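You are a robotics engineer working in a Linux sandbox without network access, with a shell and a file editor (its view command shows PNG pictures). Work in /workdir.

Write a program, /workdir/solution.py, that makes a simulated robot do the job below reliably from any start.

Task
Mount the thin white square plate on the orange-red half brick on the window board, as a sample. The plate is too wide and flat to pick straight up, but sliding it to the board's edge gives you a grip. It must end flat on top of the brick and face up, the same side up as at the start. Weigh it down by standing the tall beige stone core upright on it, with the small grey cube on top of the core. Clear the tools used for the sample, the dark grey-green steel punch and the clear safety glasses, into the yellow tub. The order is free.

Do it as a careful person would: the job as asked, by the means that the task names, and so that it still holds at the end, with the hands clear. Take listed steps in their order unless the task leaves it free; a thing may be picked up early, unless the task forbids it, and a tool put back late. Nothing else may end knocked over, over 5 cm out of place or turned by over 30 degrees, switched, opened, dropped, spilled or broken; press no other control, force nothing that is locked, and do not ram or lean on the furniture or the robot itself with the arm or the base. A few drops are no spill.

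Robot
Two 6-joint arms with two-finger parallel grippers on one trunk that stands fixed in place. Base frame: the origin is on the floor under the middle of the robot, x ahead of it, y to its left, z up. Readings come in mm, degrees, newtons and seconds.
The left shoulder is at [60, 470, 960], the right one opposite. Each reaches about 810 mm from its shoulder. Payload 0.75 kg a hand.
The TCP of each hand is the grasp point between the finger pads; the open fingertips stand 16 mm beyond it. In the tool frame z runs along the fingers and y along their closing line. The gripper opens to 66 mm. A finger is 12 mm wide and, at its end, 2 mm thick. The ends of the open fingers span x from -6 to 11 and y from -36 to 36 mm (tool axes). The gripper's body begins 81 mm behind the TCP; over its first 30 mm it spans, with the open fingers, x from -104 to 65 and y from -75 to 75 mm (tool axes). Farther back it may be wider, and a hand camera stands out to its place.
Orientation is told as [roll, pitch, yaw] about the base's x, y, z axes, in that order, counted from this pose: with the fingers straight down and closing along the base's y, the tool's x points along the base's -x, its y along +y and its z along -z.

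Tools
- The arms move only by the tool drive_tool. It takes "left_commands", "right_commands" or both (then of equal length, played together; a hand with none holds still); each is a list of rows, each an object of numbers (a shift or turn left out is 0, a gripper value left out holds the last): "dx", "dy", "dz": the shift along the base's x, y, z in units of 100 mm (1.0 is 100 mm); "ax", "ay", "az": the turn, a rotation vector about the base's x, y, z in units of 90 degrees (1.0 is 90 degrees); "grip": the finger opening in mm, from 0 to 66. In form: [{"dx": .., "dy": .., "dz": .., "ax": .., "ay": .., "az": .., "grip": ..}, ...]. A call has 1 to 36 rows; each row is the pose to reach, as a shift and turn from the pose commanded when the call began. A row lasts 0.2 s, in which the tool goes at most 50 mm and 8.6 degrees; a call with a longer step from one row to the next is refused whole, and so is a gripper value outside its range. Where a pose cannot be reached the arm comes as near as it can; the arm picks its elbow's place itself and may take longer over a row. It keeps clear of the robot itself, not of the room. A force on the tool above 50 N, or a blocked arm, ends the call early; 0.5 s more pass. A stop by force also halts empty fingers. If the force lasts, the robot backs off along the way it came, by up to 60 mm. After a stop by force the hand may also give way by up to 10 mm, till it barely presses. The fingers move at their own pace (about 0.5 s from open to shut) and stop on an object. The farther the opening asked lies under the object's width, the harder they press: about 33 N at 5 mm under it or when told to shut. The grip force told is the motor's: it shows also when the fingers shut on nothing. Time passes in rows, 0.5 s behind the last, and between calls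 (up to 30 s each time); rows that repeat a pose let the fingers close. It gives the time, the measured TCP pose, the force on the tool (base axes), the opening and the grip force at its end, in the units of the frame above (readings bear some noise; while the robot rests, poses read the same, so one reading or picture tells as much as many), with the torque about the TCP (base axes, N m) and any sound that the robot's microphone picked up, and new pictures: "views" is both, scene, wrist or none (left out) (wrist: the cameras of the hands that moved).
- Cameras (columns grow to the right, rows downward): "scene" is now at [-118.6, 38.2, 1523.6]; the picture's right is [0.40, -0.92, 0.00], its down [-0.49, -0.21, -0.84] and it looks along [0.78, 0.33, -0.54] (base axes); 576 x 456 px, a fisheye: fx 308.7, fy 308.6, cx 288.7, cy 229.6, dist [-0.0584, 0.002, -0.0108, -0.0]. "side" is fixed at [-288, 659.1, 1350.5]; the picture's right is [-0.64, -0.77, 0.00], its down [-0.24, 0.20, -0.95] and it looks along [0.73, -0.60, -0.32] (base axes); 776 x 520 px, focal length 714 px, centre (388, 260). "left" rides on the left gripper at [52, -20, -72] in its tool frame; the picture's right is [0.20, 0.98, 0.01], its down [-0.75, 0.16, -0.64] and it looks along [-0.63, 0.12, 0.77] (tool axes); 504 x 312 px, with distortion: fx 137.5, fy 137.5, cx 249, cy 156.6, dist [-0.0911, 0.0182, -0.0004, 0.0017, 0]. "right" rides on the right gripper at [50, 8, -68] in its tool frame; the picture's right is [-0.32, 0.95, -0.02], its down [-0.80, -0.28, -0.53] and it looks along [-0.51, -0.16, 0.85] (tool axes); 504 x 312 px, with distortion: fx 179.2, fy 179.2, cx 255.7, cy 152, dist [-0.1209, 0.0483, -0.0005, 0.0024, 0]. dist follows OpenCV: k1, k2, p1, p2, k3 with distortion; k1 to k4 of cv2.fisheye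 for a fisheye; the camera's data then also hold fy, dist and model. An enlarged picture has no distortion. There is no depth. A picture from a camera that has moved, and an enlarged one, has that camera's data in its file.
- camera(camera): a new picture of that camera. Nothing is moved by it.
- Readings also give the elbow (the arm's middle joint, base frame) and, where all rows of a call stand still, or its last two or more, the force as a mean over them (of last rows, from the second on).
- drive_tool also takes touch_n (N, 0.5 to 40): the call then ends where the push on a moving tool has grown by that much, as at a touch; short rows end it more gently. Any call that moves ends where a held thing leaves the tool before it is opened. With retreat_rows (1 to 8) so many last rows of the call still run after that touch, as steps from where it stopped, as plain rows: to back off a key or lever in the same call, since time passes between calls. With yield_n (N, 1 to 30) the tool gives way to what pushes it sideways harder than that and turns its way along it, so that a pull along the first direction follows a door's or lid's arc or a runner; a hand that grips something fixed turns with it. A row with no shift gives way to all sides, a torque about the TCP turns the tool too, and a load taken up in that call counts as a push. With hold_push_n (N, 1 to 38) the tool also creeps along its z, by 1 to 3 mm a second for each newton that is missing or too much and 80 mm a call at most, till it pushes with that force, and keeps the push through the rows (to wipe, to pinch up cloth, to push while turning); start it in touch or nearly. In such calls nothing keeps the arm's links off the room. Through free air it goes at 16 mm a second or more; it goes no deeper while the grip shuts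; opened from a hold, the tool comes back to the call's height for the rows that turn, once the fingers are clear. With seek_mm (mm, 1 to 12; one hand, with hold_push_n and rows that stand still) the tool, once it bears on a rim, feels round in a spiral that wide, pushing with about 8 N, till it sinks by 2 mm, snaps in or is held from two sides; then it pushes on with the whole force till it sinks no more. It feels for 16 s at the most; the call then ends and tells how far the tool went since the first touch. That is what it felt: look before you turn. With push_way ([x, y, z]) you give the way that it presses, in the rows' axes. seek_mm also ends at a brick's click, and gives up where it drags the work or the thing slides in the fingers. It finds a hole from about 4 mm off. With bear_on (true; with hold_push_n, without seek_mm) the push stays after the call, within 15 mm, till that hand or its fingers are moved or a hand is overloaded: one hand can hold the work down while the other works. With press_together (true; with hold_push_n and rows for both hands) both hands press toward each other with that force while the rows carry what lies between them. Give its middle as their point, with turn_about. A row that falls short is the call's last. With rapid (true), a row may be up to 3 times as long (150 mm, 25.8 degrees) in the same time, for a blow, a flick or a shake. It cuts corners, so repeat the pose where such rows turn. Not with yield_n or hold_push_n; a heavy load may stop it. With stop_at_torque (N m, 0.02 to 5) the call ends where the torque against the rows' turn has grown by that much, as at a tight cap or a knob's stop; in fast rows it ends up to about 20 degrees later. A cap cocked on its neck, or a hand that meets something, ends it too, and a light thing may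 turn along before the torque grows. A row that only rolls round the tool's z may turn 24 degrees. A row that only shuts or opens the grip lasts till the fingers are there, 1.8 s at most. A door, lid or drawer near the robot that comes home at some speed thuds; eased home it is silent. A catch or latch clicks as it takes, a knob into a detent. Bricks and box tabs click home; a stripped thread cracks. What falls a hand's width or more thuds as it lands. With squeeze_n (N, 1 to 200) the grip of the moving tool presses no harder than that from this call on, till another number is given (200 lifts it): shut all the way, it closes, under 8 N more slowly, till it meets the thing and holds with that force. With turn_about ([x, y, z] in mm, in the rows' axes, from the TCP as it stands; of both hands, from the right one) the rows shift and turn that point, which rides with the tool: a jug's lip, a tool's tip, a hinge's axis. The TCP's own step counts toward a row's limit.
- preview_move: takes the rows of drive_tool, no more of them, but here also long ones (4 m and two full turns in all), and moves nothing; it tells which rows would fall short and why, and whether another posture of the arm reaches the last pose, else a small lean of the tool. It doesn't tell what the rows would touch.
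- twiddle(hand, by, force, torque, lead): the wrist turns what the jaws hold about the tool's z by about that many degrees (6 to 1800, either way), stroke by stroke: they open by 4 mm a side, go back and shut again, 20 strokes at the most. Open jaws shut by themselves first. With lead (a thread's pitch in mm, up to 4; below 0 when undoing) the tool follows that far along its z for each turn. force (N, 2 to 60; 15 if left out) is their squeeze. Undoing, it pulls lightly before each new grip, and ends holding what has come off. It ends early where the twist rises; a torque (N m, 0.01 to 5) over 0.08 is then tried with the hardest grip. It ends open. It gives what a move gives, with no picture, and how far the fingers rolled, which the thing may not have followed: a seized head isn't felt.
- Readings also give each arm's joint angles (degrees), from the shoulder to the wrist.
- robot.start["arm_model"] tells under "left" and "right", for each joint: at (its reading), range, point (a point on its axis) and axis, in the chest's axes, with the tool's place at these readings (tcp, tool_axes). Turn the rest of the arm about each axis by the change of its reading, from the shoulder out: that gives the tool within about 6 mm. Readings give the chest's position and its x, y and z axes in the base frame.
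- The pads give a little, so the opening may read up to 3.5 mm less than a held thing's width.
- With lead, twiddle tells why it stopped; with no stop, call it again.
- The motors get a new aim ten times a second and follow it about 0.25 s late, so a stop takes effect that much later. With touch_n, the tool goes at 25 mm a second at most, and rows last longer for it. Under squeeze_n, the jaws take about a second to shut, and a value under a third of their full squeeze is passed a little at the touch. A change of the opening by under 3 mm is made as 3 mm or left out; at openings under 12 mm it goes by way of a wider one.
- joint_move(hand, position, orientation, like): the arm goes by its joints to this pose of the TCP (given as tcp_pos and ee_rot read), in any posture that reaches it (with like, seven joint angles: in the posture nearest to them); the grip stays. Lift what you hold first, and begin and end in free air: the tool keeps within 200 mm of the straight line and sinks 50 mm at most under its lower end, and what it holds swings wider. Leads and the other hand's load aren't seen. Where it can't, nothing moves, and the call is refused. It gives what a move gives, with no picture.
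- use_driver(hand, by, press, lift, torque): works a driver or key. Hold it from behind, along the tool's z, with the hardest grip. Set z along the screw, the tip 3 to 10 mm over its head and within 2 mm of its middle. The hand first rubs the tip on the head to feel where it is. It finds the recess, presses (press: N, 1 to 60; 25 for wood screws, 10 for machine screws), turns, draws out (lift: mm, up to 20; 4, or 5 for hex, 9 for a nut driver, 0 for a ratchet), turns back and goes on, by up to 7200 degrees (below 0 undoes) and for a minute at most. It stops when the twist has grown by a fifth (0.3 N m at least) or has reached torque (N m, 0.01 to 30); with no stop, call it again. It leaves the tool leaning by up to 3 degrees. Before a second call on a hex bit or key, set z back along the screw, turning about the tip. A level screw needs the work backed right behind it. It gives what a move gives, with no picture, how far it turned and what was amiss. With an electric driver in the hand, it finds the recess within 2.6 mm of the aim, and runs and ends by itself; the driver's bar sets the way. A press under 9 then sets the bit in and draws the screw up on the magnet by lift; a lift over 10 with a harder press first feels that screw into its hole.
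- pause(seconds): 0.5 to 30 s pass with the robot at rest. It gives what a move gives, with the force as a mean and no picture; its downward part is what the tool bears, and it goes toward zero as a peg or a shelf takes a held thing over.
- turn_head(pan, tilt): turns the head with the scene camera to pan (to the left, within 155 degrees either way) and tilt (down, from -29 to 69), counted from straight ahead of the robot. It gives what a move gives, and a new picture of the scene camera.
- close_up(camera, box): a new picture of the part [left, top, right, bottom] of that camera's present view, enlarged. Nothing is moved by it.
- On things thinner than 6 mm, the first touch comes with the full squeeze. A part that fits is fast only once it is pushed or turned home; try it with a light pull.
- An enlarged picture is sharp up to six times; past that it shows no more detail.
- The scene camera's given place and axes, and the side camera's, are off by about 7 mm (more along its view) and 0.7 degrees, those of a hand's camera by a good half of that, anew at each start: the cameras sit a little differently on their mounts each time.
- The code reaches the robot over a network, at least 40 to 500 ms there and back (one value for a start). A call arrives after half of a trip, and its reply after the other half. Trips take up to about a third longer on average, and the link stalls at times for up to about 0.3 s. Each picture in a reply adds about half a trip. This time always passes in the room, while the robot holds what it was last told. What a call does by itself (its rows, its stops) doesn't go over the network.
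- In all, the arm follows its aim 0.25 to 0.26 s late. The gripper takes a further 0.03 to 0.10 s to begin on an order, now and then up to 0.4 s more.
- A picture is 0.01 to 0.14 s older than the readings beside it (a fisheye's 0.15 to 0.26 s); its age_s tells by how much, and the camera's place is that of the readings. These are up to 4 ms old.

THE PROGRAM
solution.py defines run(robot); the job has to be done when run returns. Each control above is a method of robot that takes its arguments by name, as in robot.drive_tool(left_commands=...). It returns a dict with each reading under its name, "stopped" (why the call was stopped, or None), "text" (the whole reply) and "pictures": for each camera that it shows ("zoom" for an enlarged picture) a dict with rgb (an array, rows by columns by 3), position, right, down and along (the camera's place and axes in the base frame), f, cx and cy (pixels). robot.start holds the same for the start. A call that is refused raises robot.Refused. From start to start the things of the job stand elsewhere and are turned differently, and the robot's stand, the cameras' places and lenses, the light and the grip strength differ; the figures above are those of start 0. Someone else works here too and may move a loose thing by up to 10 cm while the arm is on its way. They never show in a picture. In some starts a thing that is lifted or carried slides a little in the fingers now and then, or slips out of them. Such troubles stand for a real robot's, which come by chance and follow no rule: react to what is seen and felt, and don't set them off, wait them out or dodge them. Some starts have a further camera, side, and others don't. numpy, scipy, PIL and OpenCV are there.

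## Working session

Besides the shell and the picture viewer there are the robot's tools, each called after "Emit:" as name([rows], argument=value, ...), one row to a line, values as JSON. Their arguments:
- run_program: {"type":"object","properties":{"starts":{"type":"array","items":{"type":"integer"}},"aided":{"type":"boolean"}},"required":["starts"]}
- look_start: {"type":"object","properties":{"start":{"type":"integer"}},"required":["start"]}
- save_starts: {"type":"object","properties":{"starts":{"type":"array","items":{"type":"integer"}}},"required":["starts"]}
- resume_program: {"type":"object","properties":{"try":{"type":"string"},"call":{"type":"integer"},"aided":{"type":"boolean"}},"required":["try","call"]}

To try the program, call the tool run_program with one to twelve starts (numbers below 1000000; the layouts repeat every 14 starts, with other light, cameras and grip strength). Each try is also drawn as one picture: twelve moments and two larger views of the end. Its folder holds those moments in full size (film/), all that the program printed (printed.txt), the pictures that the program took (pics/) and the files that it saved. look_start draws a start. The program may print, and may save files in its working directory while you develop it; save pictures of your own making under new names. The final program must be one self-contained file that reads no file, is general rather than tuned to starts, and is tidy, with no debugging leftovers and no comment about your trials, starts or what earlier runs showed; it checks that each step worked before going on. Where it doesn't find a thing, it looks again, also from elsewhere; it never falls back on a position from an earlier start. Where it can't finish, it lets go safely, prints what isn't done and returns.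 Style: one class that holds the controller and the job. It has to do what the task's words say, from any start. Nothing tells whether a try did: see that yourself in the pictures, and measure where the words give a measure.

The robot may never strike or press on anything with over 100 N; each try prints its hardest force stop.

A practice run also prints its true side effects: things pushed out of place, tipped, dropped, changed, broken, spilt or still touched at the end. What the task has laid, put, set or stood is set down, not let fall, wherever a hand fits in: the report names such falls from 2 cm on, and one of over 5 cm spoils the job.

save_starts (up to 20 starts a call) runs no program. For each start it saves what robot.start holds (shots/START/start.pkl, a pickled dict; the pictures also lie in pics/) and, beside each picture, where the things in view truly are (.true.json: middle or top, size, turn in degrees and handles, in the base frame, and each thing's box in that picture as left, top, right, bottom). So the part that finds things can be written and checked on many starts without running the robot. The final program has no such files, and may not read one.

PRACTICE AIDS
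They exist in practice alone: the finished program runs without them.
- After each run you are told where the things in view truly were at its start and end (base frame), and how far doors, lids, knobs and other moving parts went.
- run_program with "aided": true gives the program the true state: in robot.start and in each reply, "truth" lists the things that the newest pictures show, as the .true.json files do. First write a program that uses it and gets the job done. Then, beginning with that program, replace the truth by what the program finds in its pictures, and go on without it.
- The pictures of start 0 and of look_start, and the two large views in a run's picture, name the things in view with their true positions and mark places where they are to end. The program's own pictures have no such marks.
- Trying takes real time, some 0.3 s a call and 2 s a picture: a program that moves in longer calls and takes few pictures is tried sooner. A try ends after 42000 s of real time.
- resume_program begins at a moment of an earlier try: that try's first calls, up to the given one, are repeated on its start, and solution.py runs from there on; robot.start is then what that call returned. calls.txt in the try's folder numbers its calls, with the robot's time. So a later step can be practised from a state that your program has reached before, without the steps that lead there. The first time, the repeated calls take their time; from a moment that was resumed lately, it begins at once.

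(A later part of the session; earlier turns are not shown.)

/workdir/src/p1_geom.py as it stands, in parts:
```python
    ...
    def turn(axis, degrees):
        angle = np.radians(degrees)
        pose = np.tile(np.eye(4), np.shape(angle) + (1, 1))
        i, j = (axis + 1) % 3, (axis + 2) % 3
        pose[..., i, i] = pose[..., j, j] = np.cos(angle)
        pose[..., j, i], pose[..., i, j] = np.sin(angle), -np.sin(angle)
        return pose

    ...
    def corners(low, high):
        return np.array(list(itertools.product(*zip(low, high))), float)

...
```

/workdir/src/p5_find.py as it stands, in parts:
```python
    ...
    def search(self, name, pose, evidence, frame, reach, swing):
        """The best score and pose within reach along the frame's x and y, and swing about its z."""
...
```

```bash
cd /workdir && cat src/p4_calib.py src/p5_find.py
```

```text
    # ---------------------------------------------------------------- the board and the calibration

    def find_board(self, view):
        """Sets the board's frame by its white front face, a bright line that ends at the corner."""
        level = self.shift(z=self.board[Z, 3])
        xs, ys = np.arange(150, 520), np.arange(-540, 620, 2)
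        plan, seen = self.plan_view(view, level, xs, ys)
        light = cv2.blur(self.log_image(plan, 1).mean(2), (3, 1))
        step = np.roll(light, 2, 0) - np.roll(light, -2, 0)
        band = cv2.blur(light, (1, 5))
        ridge = np.roll(band, 4, 0) - np.maximum(np.roll(band, -5, 0), np.roll(band, 16, 0))
        ridge = np.clip(ridge, 0, 0.3) * cv2.erode(seen.astype(np.uint8), np.ones((41, 3)))
        columns = np.arange(len(ys))
        slopes, starts = self.combinations(np.arange(-0.3, 0.3, 0.004), range(30, len(xs) - 30, 2))
        lines = np.clip(starts[:, None] + np.outer(slopes, ys), 8, len(xs) - 9).astype(int)
        rows = lines[ridge[lines, columns].sum(1).argmax()]
        bright = ridge[rows, columns] > 0.4 * np.percentile(ridge[rows, columns], 70)
        end = np.cumsum(bright - 0.6).argmin()
        bright[:end] = False
        if bright.sum() < 200:
            raise self.Setback("the board's edge isn't to be seen")
        rows = rows - 6 + step[rows + np.arange(-6, 7)[:, None], columns].argmax(0)
        points = np.float32(np.c_[ys, xs[rows]][bright])
        run, rise, y, x = cv2.fitLine(points, cv2.DIST_HUBER, 0, 0.01, 0.001).ravel()
        self.board = (self.shift(x + (ys[end] - y) * rise / run, ys[end]) @ level
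                      @ self.turn(Z, -np.degrees(np.arctan(rise / run))))

    def board_plan(self, view):
        return self.plan_view(view, self.board, np.arange(BOARD_DEPTH), np.arange(*WORK_SPAN))

    def grain(self, view):
        """The speckles of the board as seen from above, and where the view shows them."""
        plan, seen = self.board_plan(view)
        image = self.log_image(plan, 1.3)
        image = np.dstack([image.mean(2), image[..., 0] - image[..., 2]])
        return np.tanh((image - cv2.GaussianBlur(image, (0, 0), 6)) / 0.08) * seen[..., None], seen

    def match_grain(self, view, scene, reach, half=16):
        """Pixels of a hand's view and of the scene view that show the same spots of the board."""
        grain, seen = self.grain(view)
        reference = np.pad(self.grain(scene)[0], ((reach, reach), (reach, reach), (0, 0)))
        size, pairs = 2 * half + 1, []
        for i, j in itertools.product(*[range(0, length - size, 16) for length in seen.shape]):
            if not seen[i:i + size, j:j + size].all():
                continue
            scores = cv2.matchTemplate(reference[i:i + size + 2 * reach, j:j + size + 2 * reach],
                                       grain[i:i + size, j:j + size], cv2.TM_CCOEFF_NORMED)
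            _, best, _, (b, a) = cv2.minMaxLoc(scores)
            if best < 0.5 or not (0 < a < 2 * reach and 0 < b < 2 * reach):
                continue
            before, after = scores[[a - 1, a], [b, b - 1]], scores[[a + 1, a], [b, b + 1]]
            peak = (a, b) + (before - after) / (2 * (before + after - 2 * best) - 1e-9)
            scores[max(a - 4, 0):a + 5, max(b - 4, 0):b + 5] = -1
            if scores.max() < best - 0.12:
                pairs.append([(i, j), (i, j) + peak - reach])
        if len(pairs) < 12:
            return None
        pairs = np.swapaxes(pairs, 0, 1) + (half, half + WORK_SPAN[0])
        _, agree = cv2.findHomography(*pairs, cv2.RANSAC, 0.5 + reach / 14)
        if agree is None or agree.sum() < 12:
            return None
        pairs = pairs[:, agree.ravel() > 0][:, ::int(agree.sum()) // 60 + 1]
        spots = self.apply(self.board, np.pad(pairs, ((0, 0), (0, 0), (0, 1))))
        return view, self.project(view, spots[0]), self.project(scene, spots[1])

    def adjust(self, scene, matches):
        """Fits the errors of arms and camera mounts, and the board's height, to matched spots."""
        def small_pose(values):
            return self.make_pose(values[:3], Rotation.from_rotvec(values[3:] / 10, degrees=True))

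        def residuals(values):
            self.board[Z, 3] = USUAL_BOARD_HEIGHT + 15 * values[0]
            self.mount_errors["scene"] = small_pose(7 * values[1:7])
            for hand, (joints, mount, base) in zip(SIDES, values[7:].reshape(2, 3, 6)):
                shoulder = self.shift(*SHOULDERS[hand])
                self.joint_errors[hand], self.mount_errors[hand] = 2 * joints, small_pose(4 * mount)
                self.base_errors[hand] = shoulder @ small_pose(4 * base) @ np.linalg.inv(shoulder)
            misses = [self.project(view, self.unproject(scene, spots, self.board[Z, 3])) - pixels
                      for view, pixels, spots in matches]
            return np.r_[1.5 * np.concatenate(misses).ravel(), values]

        residuals(least_squares(residuals, np.zeros(43), loss="soft_l1", max_nfev=15).x)

    def hand_pose(self, position, bearing, lean, spin=0.0):
        """Tool poses with the fingers leaning from straight down toward a bearing."""
        return position @ self.turn(Z, bearing) @ self.turn(Y, 180 - lean) @ self.turn(Z, spin)

    def outlooks(self, hand, count):
        """Clear postures, as unlike as can be, from which a hand's camera looks at the board."""
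        ranges = np.array([(150, 700), (-100, 100), (-20, 65), (-130, 130), (260, 400)])
        samples = np.random.default_rng(self.tries).uniform(*ranges.T, (12000, 5))
        y, bearing, lean, spin, distance = samples.T
        poses = self.hand_pose(self.board @ self.shift(BOARD_DEPTH / 2, y), bearing, lean, spin)
        sight = self.mounts[hand] @ self.turn(X, -6) @ self.shift(z=distance)
        joints = self.joints_for(hand, poses @ self.shift(*-sight[:, :3, 3].T))
        merit = -(poses @ sight)[:, Z, Z] - 0.5
        usable = (self.leeway(hand, joints) > 10) & (merit > 0.1)
        usable[usable] = self.clearance(hand, joints[usable]) > 35
        joints, merit, chosen = joints[usable], merit[usable], [self.joints(hand)]
        for _ in range(min(count, len(joints))):
            novelty = np.linalg.norm((joints[:, None] - chosen) * JOINT_LEVERS, axis=-1).min(1)
            chosen.append(joints[np.argmax(novelty * np.sqrt(merit))])
        tour = [chosen.pop(0)]
        while chosen:
            tour.append(chosen.pop(np.abs(np.array(chosen) - tour[-1]).max(1).argmin()))
        return [self.tool_pose(hand, posture) for posture in tour[1:]]

    def views_from_hands(self, count):
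        views = []
        for hand in self.hands:
            for pose in self.outlooks(hand, count):
                self.travel(hand, pose)
                views.append(self.hand_view(hand))
            self.rest(hand)
        return views

    def calibrate(self):
        """Finds the board, and the true places of cameras and hands from their views of it."""
        for hand in SIDES:
            self.draw_back(hand)
        self.reading = self.robot.turn_head(pan=10, tilt=48)
        self.head_picture = self.reading["pictures"]["scene"]
        scene = self.scene_view(self.corners(*SPACE_AHEAD))
        self.find_board(scene)
        views = self.views_from_hands(8)
        for reach in (50, 10, 6):
            matches = [self.match_grain(view, scene, reach) for view in views]
            matches = [match for match in matches if match]
            if len(matches) < 5:
                raise self.Setback("the hands' cameras don't make out the board")
            self.adjust(scene, matches)
            self.find_board(scene)
        for camera in {"scene"} | {view["camera"] for view in views}:
            plans = [self.board_plan(view) for view in views + [scene] if view["camera"] == camera]
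            self.board_colours[camera] = np.median(
                np.vstack([self.log_image(plan, 1)[seen] for plan, seen in plans]), 0)
        matched = [view["camera"] for view, _, _ in matches]
        self.hands = [hand for hand in SIDES if matched.count(hand) > 2]

    # ---------------------------------------------------------------- finding things

    def convex_parts(self, name):
        half = np.array(SIZES[name]) / 2
        if name == "tub":
            return [self.rod((0, 0, -half[Z]), (0, 0, half[Z]), TUB_FOOT_RADIUS, half[X], 48)]
        if name == "core":
            return [self.rod((0, 0, -half[Z]), (0, 0, half[Z]), half[X], sides=32)]
        if name == "punch":
            return [self.rod((-50, 0, 0), (78, 0, 0), 12, sides=6),
                    self.rod((-91, 0, 0), (-52, 0, 0), 2.5, 11, 6),
                    self.rod((82, 0, 0), (91, 0, 0), 11, sides=6)]
        if name == "glasses":
            bow = [(-66, -2), (-40, -16.5), (40, -16.5), (66, -2)]
            wires = [(2.2, [(x, y, 16) for x, y in bow]),
                     (2.2, [(66, -2, 15), (-30, 15, 0.5), (-50, 17, -17)]),
                     (2.2, [(-66, -2, 15), (30, 9.5, 1.5), (50, 11.5, -16)]),
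                     (0.4, [(-66, -2, 13)] + [(x, y, -18.5) for x, y in bow] + [(66, -2, 13)])]
            return [self.rod(start, end, radius)
                    for radius, line in wires for start, end in zip(line, line[1:])]
        bevel = {"brick": 4, "plate": 1}.get(name, 0)
        slabs = half - bevel * (1 - np.eye(3))
        return [np.vstack([self.corners(-slab, slab) for slab in slabs])]

    def edge_model(self, name):
        """Points on a thing's edges, each with the edge's direction and its two faces' normals."""
        samples = []
        for part in self.convex_parts(name):
            hull = ConvexHull(part)
            for face, neighbours in enumerate(hull.neighbors):
                for corner, other in enumerate(neighbours):
                    normals = hull.equations[[face, other], :3]
                    start, end = part[np.delete(hull.simplices[face], corner)]
                    length = np.linalg.norm(end - start)
                    if face < other and normals[0] @ normals[1] < 0.9999:
                        count = int(length / (1.5 if name == "punch" and length < 60 else 4))
                        samples += [(start + (end - start) * (i + 0.5) / count,
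                                     (end - start) / length, *normals) for i in range(count)]
        return np.swapaxes(samples, 0, 1)

    def outline(self, name, pose, view):
        """The edge points that a view would show of a thing, their direction bins, inner points."""
        points, directions, first, second = self.edge_models[name]
        to_eye = (np.linalg.inv(pose) @ self.camera_pose(view))[:3, 3] - points
        facing = (first * to_eye).sum(1) > 0, (second * to_eye).sum(1) > 0
        sharp = ((first * second).sum(1) < 0.3) & (name != "glasses")
        shown = (facing[0] != facing[1]) | (facing[0] & sharp)
        if name == "punch":
            shown[sharp] = np.where(np.abs(first[:, X]) < 0.9, *facing)[sharp]
        edge, farther = self.apply(pose, [points[shown], (points + directions)[shown]])
        step = self.project(view, farther) - self.project(view, edge)
        bins = np.round(np.arctan2(step[:, 1], step[:, 0]) / np.pi * EDGE_BINS).astype(int)
        inner = np.transpose(self.combinations(*[(-0.3, 0, 0.3)] * 3)) * SIZES[name]
        if name == "glasses":
            inner[:, Y] = -16.5
        if name == "punch":
            inner = inner * (1.05, 1, 1) + (14, 0, 0)
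        return edge, bins % EDGE_BINS, self.apply(pose, inner)

    @staticmethod
    def log_image(rgb, blur):
        return np.log(cv2.GaussianBlur(rgb.astype(np.float32), (0, 0), blur) + 8)

    def edge_maps(self, view):
        """For each direction, how clearly a straight edge runs through each pixel, from 0 to 1."""
        if "edges" not in view:
            image = self.log_image(view["rgb"], 0.6)
            image = 2 * image - image.mean(2, keepdims=True)
            rows, columns = np.mgrid[-8:9, -8:9]
            maps = []
            for angle in np.arange(EDGE_BINS) * np.pi / EDGE_BINS:
                along = columns * np.cos(angle) + rows * np.sin(angle)
                across = rows * np.cos(angle) - columns * np.sin(angle)
                halves = []
                for middle in (-3.5, 3.5):
                    kernel = across * np.exp(-across ** 2 / 1.6 - (along - middle) ** 2 / 8)
                    kernel -= np.abs(kernel) * kernel.sum() / np.abs(kernel).sum()
                    halves.append(cv2.filter2D(image, -1, 2 * kernel / np.abs(kernel).sum()))
                maps.append(np.sqrt(np.maximum(np.einsum("ijk,ijk->ij", *halves) / 3, 0)))
            maps = np.maximum(np.array(maps) - 0.7 * np.roll(maps, EDGE_BINS // 2, 0), 0)
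            view["edges"] = maps / (maps + 0.1)
        return view["edges"]

    def evidence(self, name, view, hidden):
        """Edge maps and the thing's colour map; hidden pixels speak neither for nor against it."""
        image = self.log_image(view["rgb"], 1.5) - self.board_colours[view["camera"]]
        usual, spread = np.float32(COLOURS[name])
        tones = cv2.transform(image, np.array([(1, -1, 0), (0, -1, 1), (0, 1, 0)]))
        colour = 1 / (1 + (((tones - usual) / spread) ** 2).mean(2) ** 2)
        if name == "punch":
            green = np.uint8(np.clip(128 - 500 * (tones[..., 0] + tones[..., 1]), 0, 255))
            excess = cv2.blur(np.float32(green), (5, 5)) - cv2.medianBlur(green, 151)
            colour = np.sqrt(colour) * np.clip((excess - 8) / 22, 0, 1)
        maps = np.concatenate([self.edge_maps(view), colour[None]], dtype=np.float32)
        seen = cv2.erode(np.uint8(view["seen"] & ~hidden), np.ones((5, 5)), borderValue=0) > 0
        maps[:-1, ~seen], maps[-1, ~seen] = UNSEEN, 0.5
        return view, maps, seen

    def rate(self, name, pose, offsets, evidence, most=200):
        """How well the pictures bear out the thing at a pose, shifted by each of the offsets."""
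        pose, offsets = self.shift(*offsets.mean(0)) @ pose, offsets - offsets.mean(0)
        total = 0
        for view, maps, _ in evidence:
            edge, bins, inner = self.outline(name, pose, view)
            every = len(edge) // most + 1
            edge, bins, inner = edge[::every], bins[::every], inner[::2]
            camera = view["lens"] @ np.linalg.inv(self.camera_pose(view))[:3]
            base = np.float32(np.vstack([edge, inner]) @ camera[:, :3].T + camera[:, 3]).T
            u, v, depth = base[:, None] + np.float32(camera[:, :3] @ offsets.T)[:, :, None]
            depth = np.maximum(depth, 1)
            columns = np.clip(u / depth + 0.5, 0, maps.shape[2] - 1).astype(np.int32)
            rows = np.clip(v / depth + 0.5, 0, maps.shape[1] - 1).astype(np.int32)
            layers = np.r_[bins, np.full(len(inner), EDGE_BINS)].astype(np.int32)
            values = maps.take((layers * maps.shape[1] + rows) * maps.shape[2] + columns)
            sharpness = values[:, :len(edge)].sum(1) / max(len(edge), 1)
            total += sharpness * (0.3 + 0.7 * values[:, len(edge):].mean(1))
        return total / len(evidence) * SCORE_FACTORS.get(name, 1)

    def refine(self, name, pose, evidence, frame, steps=(1.5, 0.4)):
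        """The best pose nearby, shifted in the frame's x and y and turned about its z."""
        radius = np.linalg.norm(SIZES[name]) / 2
        for step in steps:
            shifts = np.arange(-4, 5) * step
            offsets = np.transpose(self.combinations(shifts, shifts)) @ frame[:3, :2].T
            turned = self.turned(name, pose, frame, np.degrees(np.arange(-3, 4) * step / radius))
            scores = np.array([self.rate(name, each, offsets, evidence) for each in turned])
            i, j = np.unravel_index(scores.argmax(), scores.shape)
            pose = self.shift(*offsets[j]) @ turned[i]
        return scores.max(), pose

    @staticmethod
    def turned(name, pose, frame, angles):
        """A thing's pose turned on the spot about the frame's z, unless that changes nothing."""
        if name in ("tub", "core") and abs(pose[:3, Z] @ frame[:3, Z]) > 0.99:
            return pose[None]
        poses = np.tile(pose, (len(angles), 1, 1))
        turns = Rotation.from_rotvec(np.outer(angles, frame[:3, Z]), degrees=True)
        poses[:, :3, :3] = turns.as_matrix() @ pose[:3, :3]
        return poses

    def search(self, name, pose, evidence, frame, reach, swing):
        """The best score and pose within reach along the frame's x and y, and swing about its z."""
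        coarse = [(view, np.array([cv2.dilate(layer, np.ones((5, 5))) for layer in maps]), seen)
                  for view, maps, seen in evidence]
        y, x = self.combinations(*[np.arange(-far, far + 1, 4) for far in reach[::-1]])
        offsets = np.c_[x, y] @ frame[:3, :2].T
        count = int(np.radians(swing) * np.linalg.norm(SIZES[name]) / 10) + 1
        turned = self.turned(name, pose, frame, np.linspace(-swing, swing, 2 * count + 1))
        strips = np.array_split(offsets, int(reach[1] / 80) + 1)
        scores = np.array([np.hstack([self.rate(name, each, strip, coarse, 50) for strip in strips])
                           for each in turned])
        best_turn, best = scores.argmax(0), scores.max(0)
        found = []
        while len(found) < 4 + 2 * len(strips) and best.max() > 0.7 * scores.max():
            j = best.argmax()
            guess = self.shift(*offsets[j]) @ turned[best_turn[j]]
            guesses = self.turned(name, guess, frame, (0, 180) if swing >= 180 else (0,))
            found += [self.refine(name, each, evidence, frame, (1.5,)) for each in guesses]
            best[np.linalg.norm(offsets - offsets[j], axis=1) < 9] = 0
        return self.refine(name, max(found, key=FIRST)[1], evidence, frame, (1.0, 0.3))

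    def height_of(self, name, pose):
        """How far a thing's middle is above its lowest point."""
        return -(np.vstack(self.convex_parts(name)) @ pose[..., Z, :3, None]).min((-2, -1))

    def top_of(self, name):
        """A level frame in the middle of a thing's top."""
        pose = self.things[name]
        return self.shift(*pose[:3, 3]) @ self.shift(z=self.height_of(name, pose))

    def on_board(self, pose):
        return (np.linalg.inv(self.board) @ pose)[..., :3, 3]

    def hidden_by(self, view, things):
        blocks = [self.apply(pose, np.vstack(self.convex_parts(name)))
                  for name, pose in things.items()]
        return self.covered(view, blocks, 1)

    def find(self, name, views, found):
        """The best score and pose of a thing anywhere on the board or on its support."""
        evidence = [self.evidence(name, view, self.hidden_by(view, found)) for view in views]
        middle = self.board @ self.shift(BOARD_DEPTH / 2, np.mean(WORK_SPAN))
        reach, results = (BOARD_DEPTH / 2, np.ptp(WORK_SPAN) / 2 - 30), []
        support = {**self.last_seen, **found}.get(SUPPORTS.get(name))
        if support is not None:
            half = self.height_of(SUPPORTS[name], support)
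            if name == "plate" or self.on_board(support)[Z] > half + 20:
                top = self.shift(*support[:3, 3]) @ self.shift(z=half + SIZES[name][Z] / 2)
                bare = [self.evidence(name, view, np.zeros_like(view["seen"])) for view in views]
                score, pose = self.search(name, top, bare, self.board, (36, 36), SWINGS[name])
                results.append((0.85 * score, pose))
        for roll in ROLLS.get(name, (0,)):
            attitude = self.turn(X, roll)
            pose = middle @ self.shift(z=self.height_of(name, attitude)) @ attitude
            results.append(self.search(name, pose, evidence, self.board, reach, SWINGS[name]))
            if max(score for score, _ in results) > 1.4 * GOOD_SCORE:
                break
        return max(results, key=FIRST)

    def evidence_near(self, name, pose, views):
        """Evidence for a thing near a pose, hidden where other things are nearer to the camera."""
        loads = {held: self.tool(hand) @ at for hand, (held, at) in self.held.items()}
        others = {other: at for other, at in {**self.things, **loads}.items() if other != name}
        evidence = []
        for view in views:
            eye = self.camera_pose(view)
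            nearer = {other: at for other, at in others.items()
                      if np.linalg.norm((at - eye)[:3, 3]) < np.linalg.norm((pose - eye)[:3, 3])}
            evidence.append(self.evidence(name, view, self.hidden_by(view, nearer)))
        return evidence

    def confirm(self, name, pose, evidence, hidden_score=1.05 * GOOD_SCORE):
        """The score and best fit of a thing near a pose. What is hidden gets the hidden score."""
        score, pose = self.refine(name, pose, evidence, self.board)
        shown = 0
        for view, _, seen in evidence:
            pixels = self.project(view, self.outline(name, pose, view)[0])
            columns, rows = np.clip(pixels, 0, np.array(seen.shape[::-1]) - 1).astype(int).T
            shown += seen[rows, columns].mean()
        total = score * len(evidence) - NEUTRAL_SCORE * (len(evidence) - shown)
        return (total + hidden_score * max(1 - shown, 0)) / max(shown, 1), pose

    def board_view(self):
        space = self.corners((-60, WORK_SPAN[0], 0), (BOARD_DEPTH, WORK_SPAN[1], 260))
        return self.scene_view(self.apply(self.board, space))

    def locate(self, name, views, found):
        """The best score and pose of a thing: where it was last, or anywhere else."""
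        guesses = [(self.find(name, views, found)[1], POOR_SCORE)]
        if name in self.last_seen:
            guesses.append((self.last_seen[name], GOOD_SCORE))
        options = [self.confirm(name, guess, self.evidence_near(name, guess, views), hidden_score)
                   for guess, hidden_score in guesses]
        return max([(score * (self.on_board(pose)[X] > 0), pose) for score, pose in options],
                   key=FIRST)

    def survey(self):
        """Finds all things outside the tub, with the arms at rest; if need be, from the hands."""
        for hand in SIDES:
            self.rest(hand)
        self.last_seen.update(self.things)
        views, found = [self.board_view()], {}
        for name in SIZES:
            score, pose = self.locate(name, views[:1], found)
            if score < GOOD_SCORE and name not in self.cleared:
                views += [] if views[1:] else self.views_from_hands(2)
                score, pose = self.locate(name, views, found)
            if score > (1.15 * GOOD_SCORE if name in self.cleared else FAIR_SCORE):
                found[name] = pose
                self.cleared.pop(name, None)
        self.cleared.update({name: at for name, at in self.dropped.items() if name not in found})
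        self.things, self.dropped = found, {}

    def has_moved(self, name, views, doubt=True):
        """Tells whether the views show a thing better at another place nearby, and notes that."""
        pose = self.things[name]
        evidence = self.evidence_near(name, pose, views)
        score, _ = self.confirm(name, pose, evidence)
        if score > GOOD_SCORE and not doubt:
            return False
        across = self.shift(*self.board[:3, X] * (BOARD_DEPTH / 2 - self.on_board(pose)[X])) @ pose
        reach = BOARD_DEPTH / 2, 110
        _, rival = self.search(name, across, evidence, self.board, reach, SWINGS[name])
        rival_score, rival = self.confirm(name, rival, evidence, NEUTRAL_SCORE)
        elsewhere = np.linalg.norm((rival - pose)[:3, 3]) > 12
        if elsewhere and rival_score > max(GOOD_SCORE, 1.15 * score):
            self.things[name] = rival
            return True
        if doubt and score < POOR_SCORE:
            raise self.Setback(f"lost sight of the {name}")
        return False

    def look_again(self, name, views):
        """Tells whether someone has moved any of the things. The named one has to be in sight."""
        moved = [self.has_moved(other, views, other == name) for other in self.things]
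        return any(moved)

    def refit_load(self, hand, views):
        """Finds how the held thing has slid or swung between the pads."""
        name, in_hand = self.held[hand]
        tool = self.tool(hand)
        pose, size = tool @ in_hand, SIZES[name]
        evidence = self.evidence_near(name, pose, views)
        lengthwise = self.heading(self.turn(X, -90) @ in_hand[:, np.argmax(size)])
        pads = tool @ self.turn(X, 90) @ self.turn(Z, lengthwise)
        score, near = self.refine(name, pose, evidence, pads, (0.8, 0.3))
        reach = np.minimum(0.33 * max(size), (48, 24))
        rival_score, rival = self.search(name, pose, evidence, pads, reach, 30)
        slid = rival_score > SLID_FACTORS.get(name, 1.2) * score
        self.held[hand] = name, np.linalg.inv(tool) @ (rival if slid else near)
```

```bash
cd /workdir && sed -n 42,114p src/p6_plan.py
```

```text
            bearings = self.heading(pose[:, X]) + np.arange(0, 360, 90)
            leans, askews, heights = np.arange(-30, 61, 5), np.arange(-16, 17, 8), (11,)
        else:
            bearings = self.heading(pose[:, Z if name == "core" else X]) + np.array([0, 180])
            leans, heights = np.arange(-45, 46, 5), (2.5 if name == "punch" else 7,)
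            if anywhere:
                end = max(SIZES[name]) / 2 - 8
                spots = np.linspace(-min(end, 60), end, 7)
                leans, askews = np.arange(-60, 61, 15), np.arange(-30, 31, 10)
        bearing, lean, spot, askew, height = self.combinations(
            bearings, leans, spots, askews, heights)
        sine = np.sin(np.radians(lean))
        tips = self.shift(*pose[:3, 3]) @ self.turn(Z, bearings[0]) @ self.shift(spot)
        tips[:, Z, 3] += height + 5 * np.abs(sine) - self.height_of(name, pose)
        tips = (tips @ self.turn(Z, bearing + askew - bearings[0])
                @ self.shift(0 if name in TOOLS else 14 * sine))
        grips = self.hand_pose(tips, 0, lean) @ self.shift(*TIPS_TO_TCP)
        slanting = 6 if name in TOOLS and not anywhere else 25
        costs = np.abs(np.abs(lean) - 30) / slanting + (askew / 7) ** 2 + (height - heights[0]) / 7
        return grips, costs

    def plate_grips(self, plate):
        """Grips on the plate's overhang. The lower finger passes under it, short of the board."""
        slant, pitch, spin = self.combinations(range(-55, 56, 5), range(2, 33, 3), (-90, 90))
        bearing = self.heading(self.board[:, X]) + slant
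        askew = np.radians((bearing - self.heading(plate[:, X]) + 45) % 90 - 45)
        rim, slope = SIZES["plate"][X] / 2 / np.cos(askew), np.radians(slant)
        free = (self.on_board(plate)[X] + 5 + 5 * np.abs(np.sin(slope))) / np.cos(slope)
        depth = np.minimum(rim - free, 28)
        rise = FULL_OPENING / 2 - 7 - depth * np.sin(np.radians(pitch))
        rise = np.minimum(rise, 6 + 70 * np.sin(np.radians(pitch)))
        underside = self.shift(*plate[:2, 3], self.board[Z, 3])
        grips = (underside @ self.turn(Z, bearing) @ self.shift(depth - rim) @ self.turn(Y, pitch)
                 @ self.shift(z=rise) @ self.turn(Y, 90) @ self.turn(Z, spin)
                 @ self.shift(*TIPS_TO_TCP))
        usable = depth > 14 + 6 * np.abs(askew)
        return grips[usable], (pitch / 4 + (28 - depth) ** 2 / 25)[usable]

    def in_hand(self, name, grip, pose):
        """A thing's pose in the tool's frame once the fingers have closed on it."""
        if name == "plate":
            bearing, pitch = self.heading(grip[:, Z]), -np.degrees(np.arcsin(grip[Z, Z]))
            rim = self.shift(*pose[:3, 3]) @ self.turn(Z, bearing) @ self.shift(-46, 0, -4)
            pose = rim @ self.turn(Y, pitch) @ np.linalg.inv(rim) @ pose
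        elif name != "core":
            askew = (self.heading(grip[:, Y]) - self.heading(pose[:, X]) + 45) % 90 - 45
            pivot = self.shift(*grip[:3, 3])
            pose = pivot @ self.turn(Z, askew) @ np.linalg.inv(pivot) @ pose
        in_hand = np.linalg.inv(grip) @ pose
        in_hand[Y, 3] = 0
        return in_hand

    def places(self, name, in_hand, target):
        """Tool poses for setting a held thing on or in a target, and how little each is liked."""
        if name == "plate" and target == "brick":
            return self.places_on_brick(in_hand)
        if name == "plate":
            return self.last_grip[None], np.zeros(1)
        if target not in self.known_places:
            choices = {"tub": self.places_in_tub, "board": self.places_on_board}
            self.known_places[target] = choices.get(target, self.places_on_spot)(name)
        poses, costs = self.known_places[target]
        tilts = np.array((0, -6, 6) if name == "cube" else (0,))[:, None]
        poses = self.floor_of(target) @ poses @ np.linalg.inv(in_hand) @ self.turn(Y, tilts)
        return np.vstack(poses), np.hstack(costs + 1.5 * np.abs(tilts))

    def floor_of(self, target):
        """The level frame from which the places on or in a target count."""
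        if target == "board":
            return self.board
        floor = self.top_of(target)
        if target == "tub":
            floor[Z, 3] = self.board[Z, 3] + TUB_WALL
```

```bash
cd /workdir && cp -r src src_v7 && cat > e16.py <<'E'
import re
docs={
 'p1_geom.py':{'read_pose':"The tool's pose as the robot reads it.",
               'tool':"The tool's true pose, as far as it is known."},
 'p2_see.py':{'told_pose':"A camera's pose as its picture's data give it.",
              'unproject':"The points at a height that pixels of a view show.",
              'join':"One view that spans the rays, from close-ups. What the arms hide counts as unseen."},
 'p3_move.py':{'surface_points':"A grid of points on the faces of a block of eight corners.",
               'miss':"How far the tool is from a pose, mm and degrees added up.",
               'rest':"Takes an arm out of the head camera's way."},
 'p4_calib.py':{'views_from_hands':"So many views of the board from each hand in turn."},
 'p5_find.py':{'convex_parts':"A thing's shape, as the corners of its convex parts.",
               'board_view':"A view of the whole board from the head camera."},
 'p6_plan.py':{'places_on_spot':"The poses in which a thing can stand on one spot, all liked alike."},
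 'p7_job.py':{'back_out':"Opens the fingers and draws them back along their length.",
              'pick':"Grips a thing and lifts it clear of the board.",
              'is_done':"Tells whether a tool is in the tub, or a part of the stack is on its support.",
              'run':"Does the job, brings the arms to rest, and tells what is left undone."},
}
for f,d in docs.items():
    s=open('src/'+f).read()
    for n,t in d.items():
        m=re.search(r'\n    def %s\([^\n]*\):\n'%n,s); assert m,(f,n)
        assert not s[m.end():].lstrip().startswith('"""'),(f,n)
        s=s[:m.end()]+'        """%s"""\n'%t+s[m.end():]
    open('src/'+f,'w').write(s)
E
python e16.py && ./build.sh && awk 'length>100' solution.py; wc -l solution.py; grep -n "truth\|open(\|pickle\|TODO" solution.py; python -m pyflakes solution.py 2>&1 | head; cat t37.py | head -30
```

```text
1778 solution.py
python3.13: No module named pyflakes
from off import *
j,T,views=loadd('runs/025_start34/d229_survey.pkl'); j2,T,views=loadd('runs/025_start34/d274_survey.pkl')
j.rest=lambda h:0; j.board_view=lambda:views[0]; j.views_from_hands=lambda n:[]
loc=j.locate
def l(n,*a):
    r=loc(n,*a)
    if n in('brick','plate'): print(n,'%.2f'%r[0],(r[1]-T[n])[:3,3])
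    return r
j.locate=l
for k in range(2): j.survey(); print(list(j.things))
```

```bash
cd /workdir && timeout 500 python t37.py 2>&1 | tail -12 | cut -c1-220
```

```text
brick 0.30 [ 1.6 -2.5  1.8]
brick 0.30 [ 1.6 -2.5  1.8]
plate 0.80 [ 0.  -2.4  1.3]
['tub', 'brick', 'plate', 'core', 'cube']
brick 0.42 [ 2.  -2.1  1.8]
plate 0.81 [-0.1 -2.4  1.3]
['tub', 'brick', 'plate', 'core', 'cube']
```

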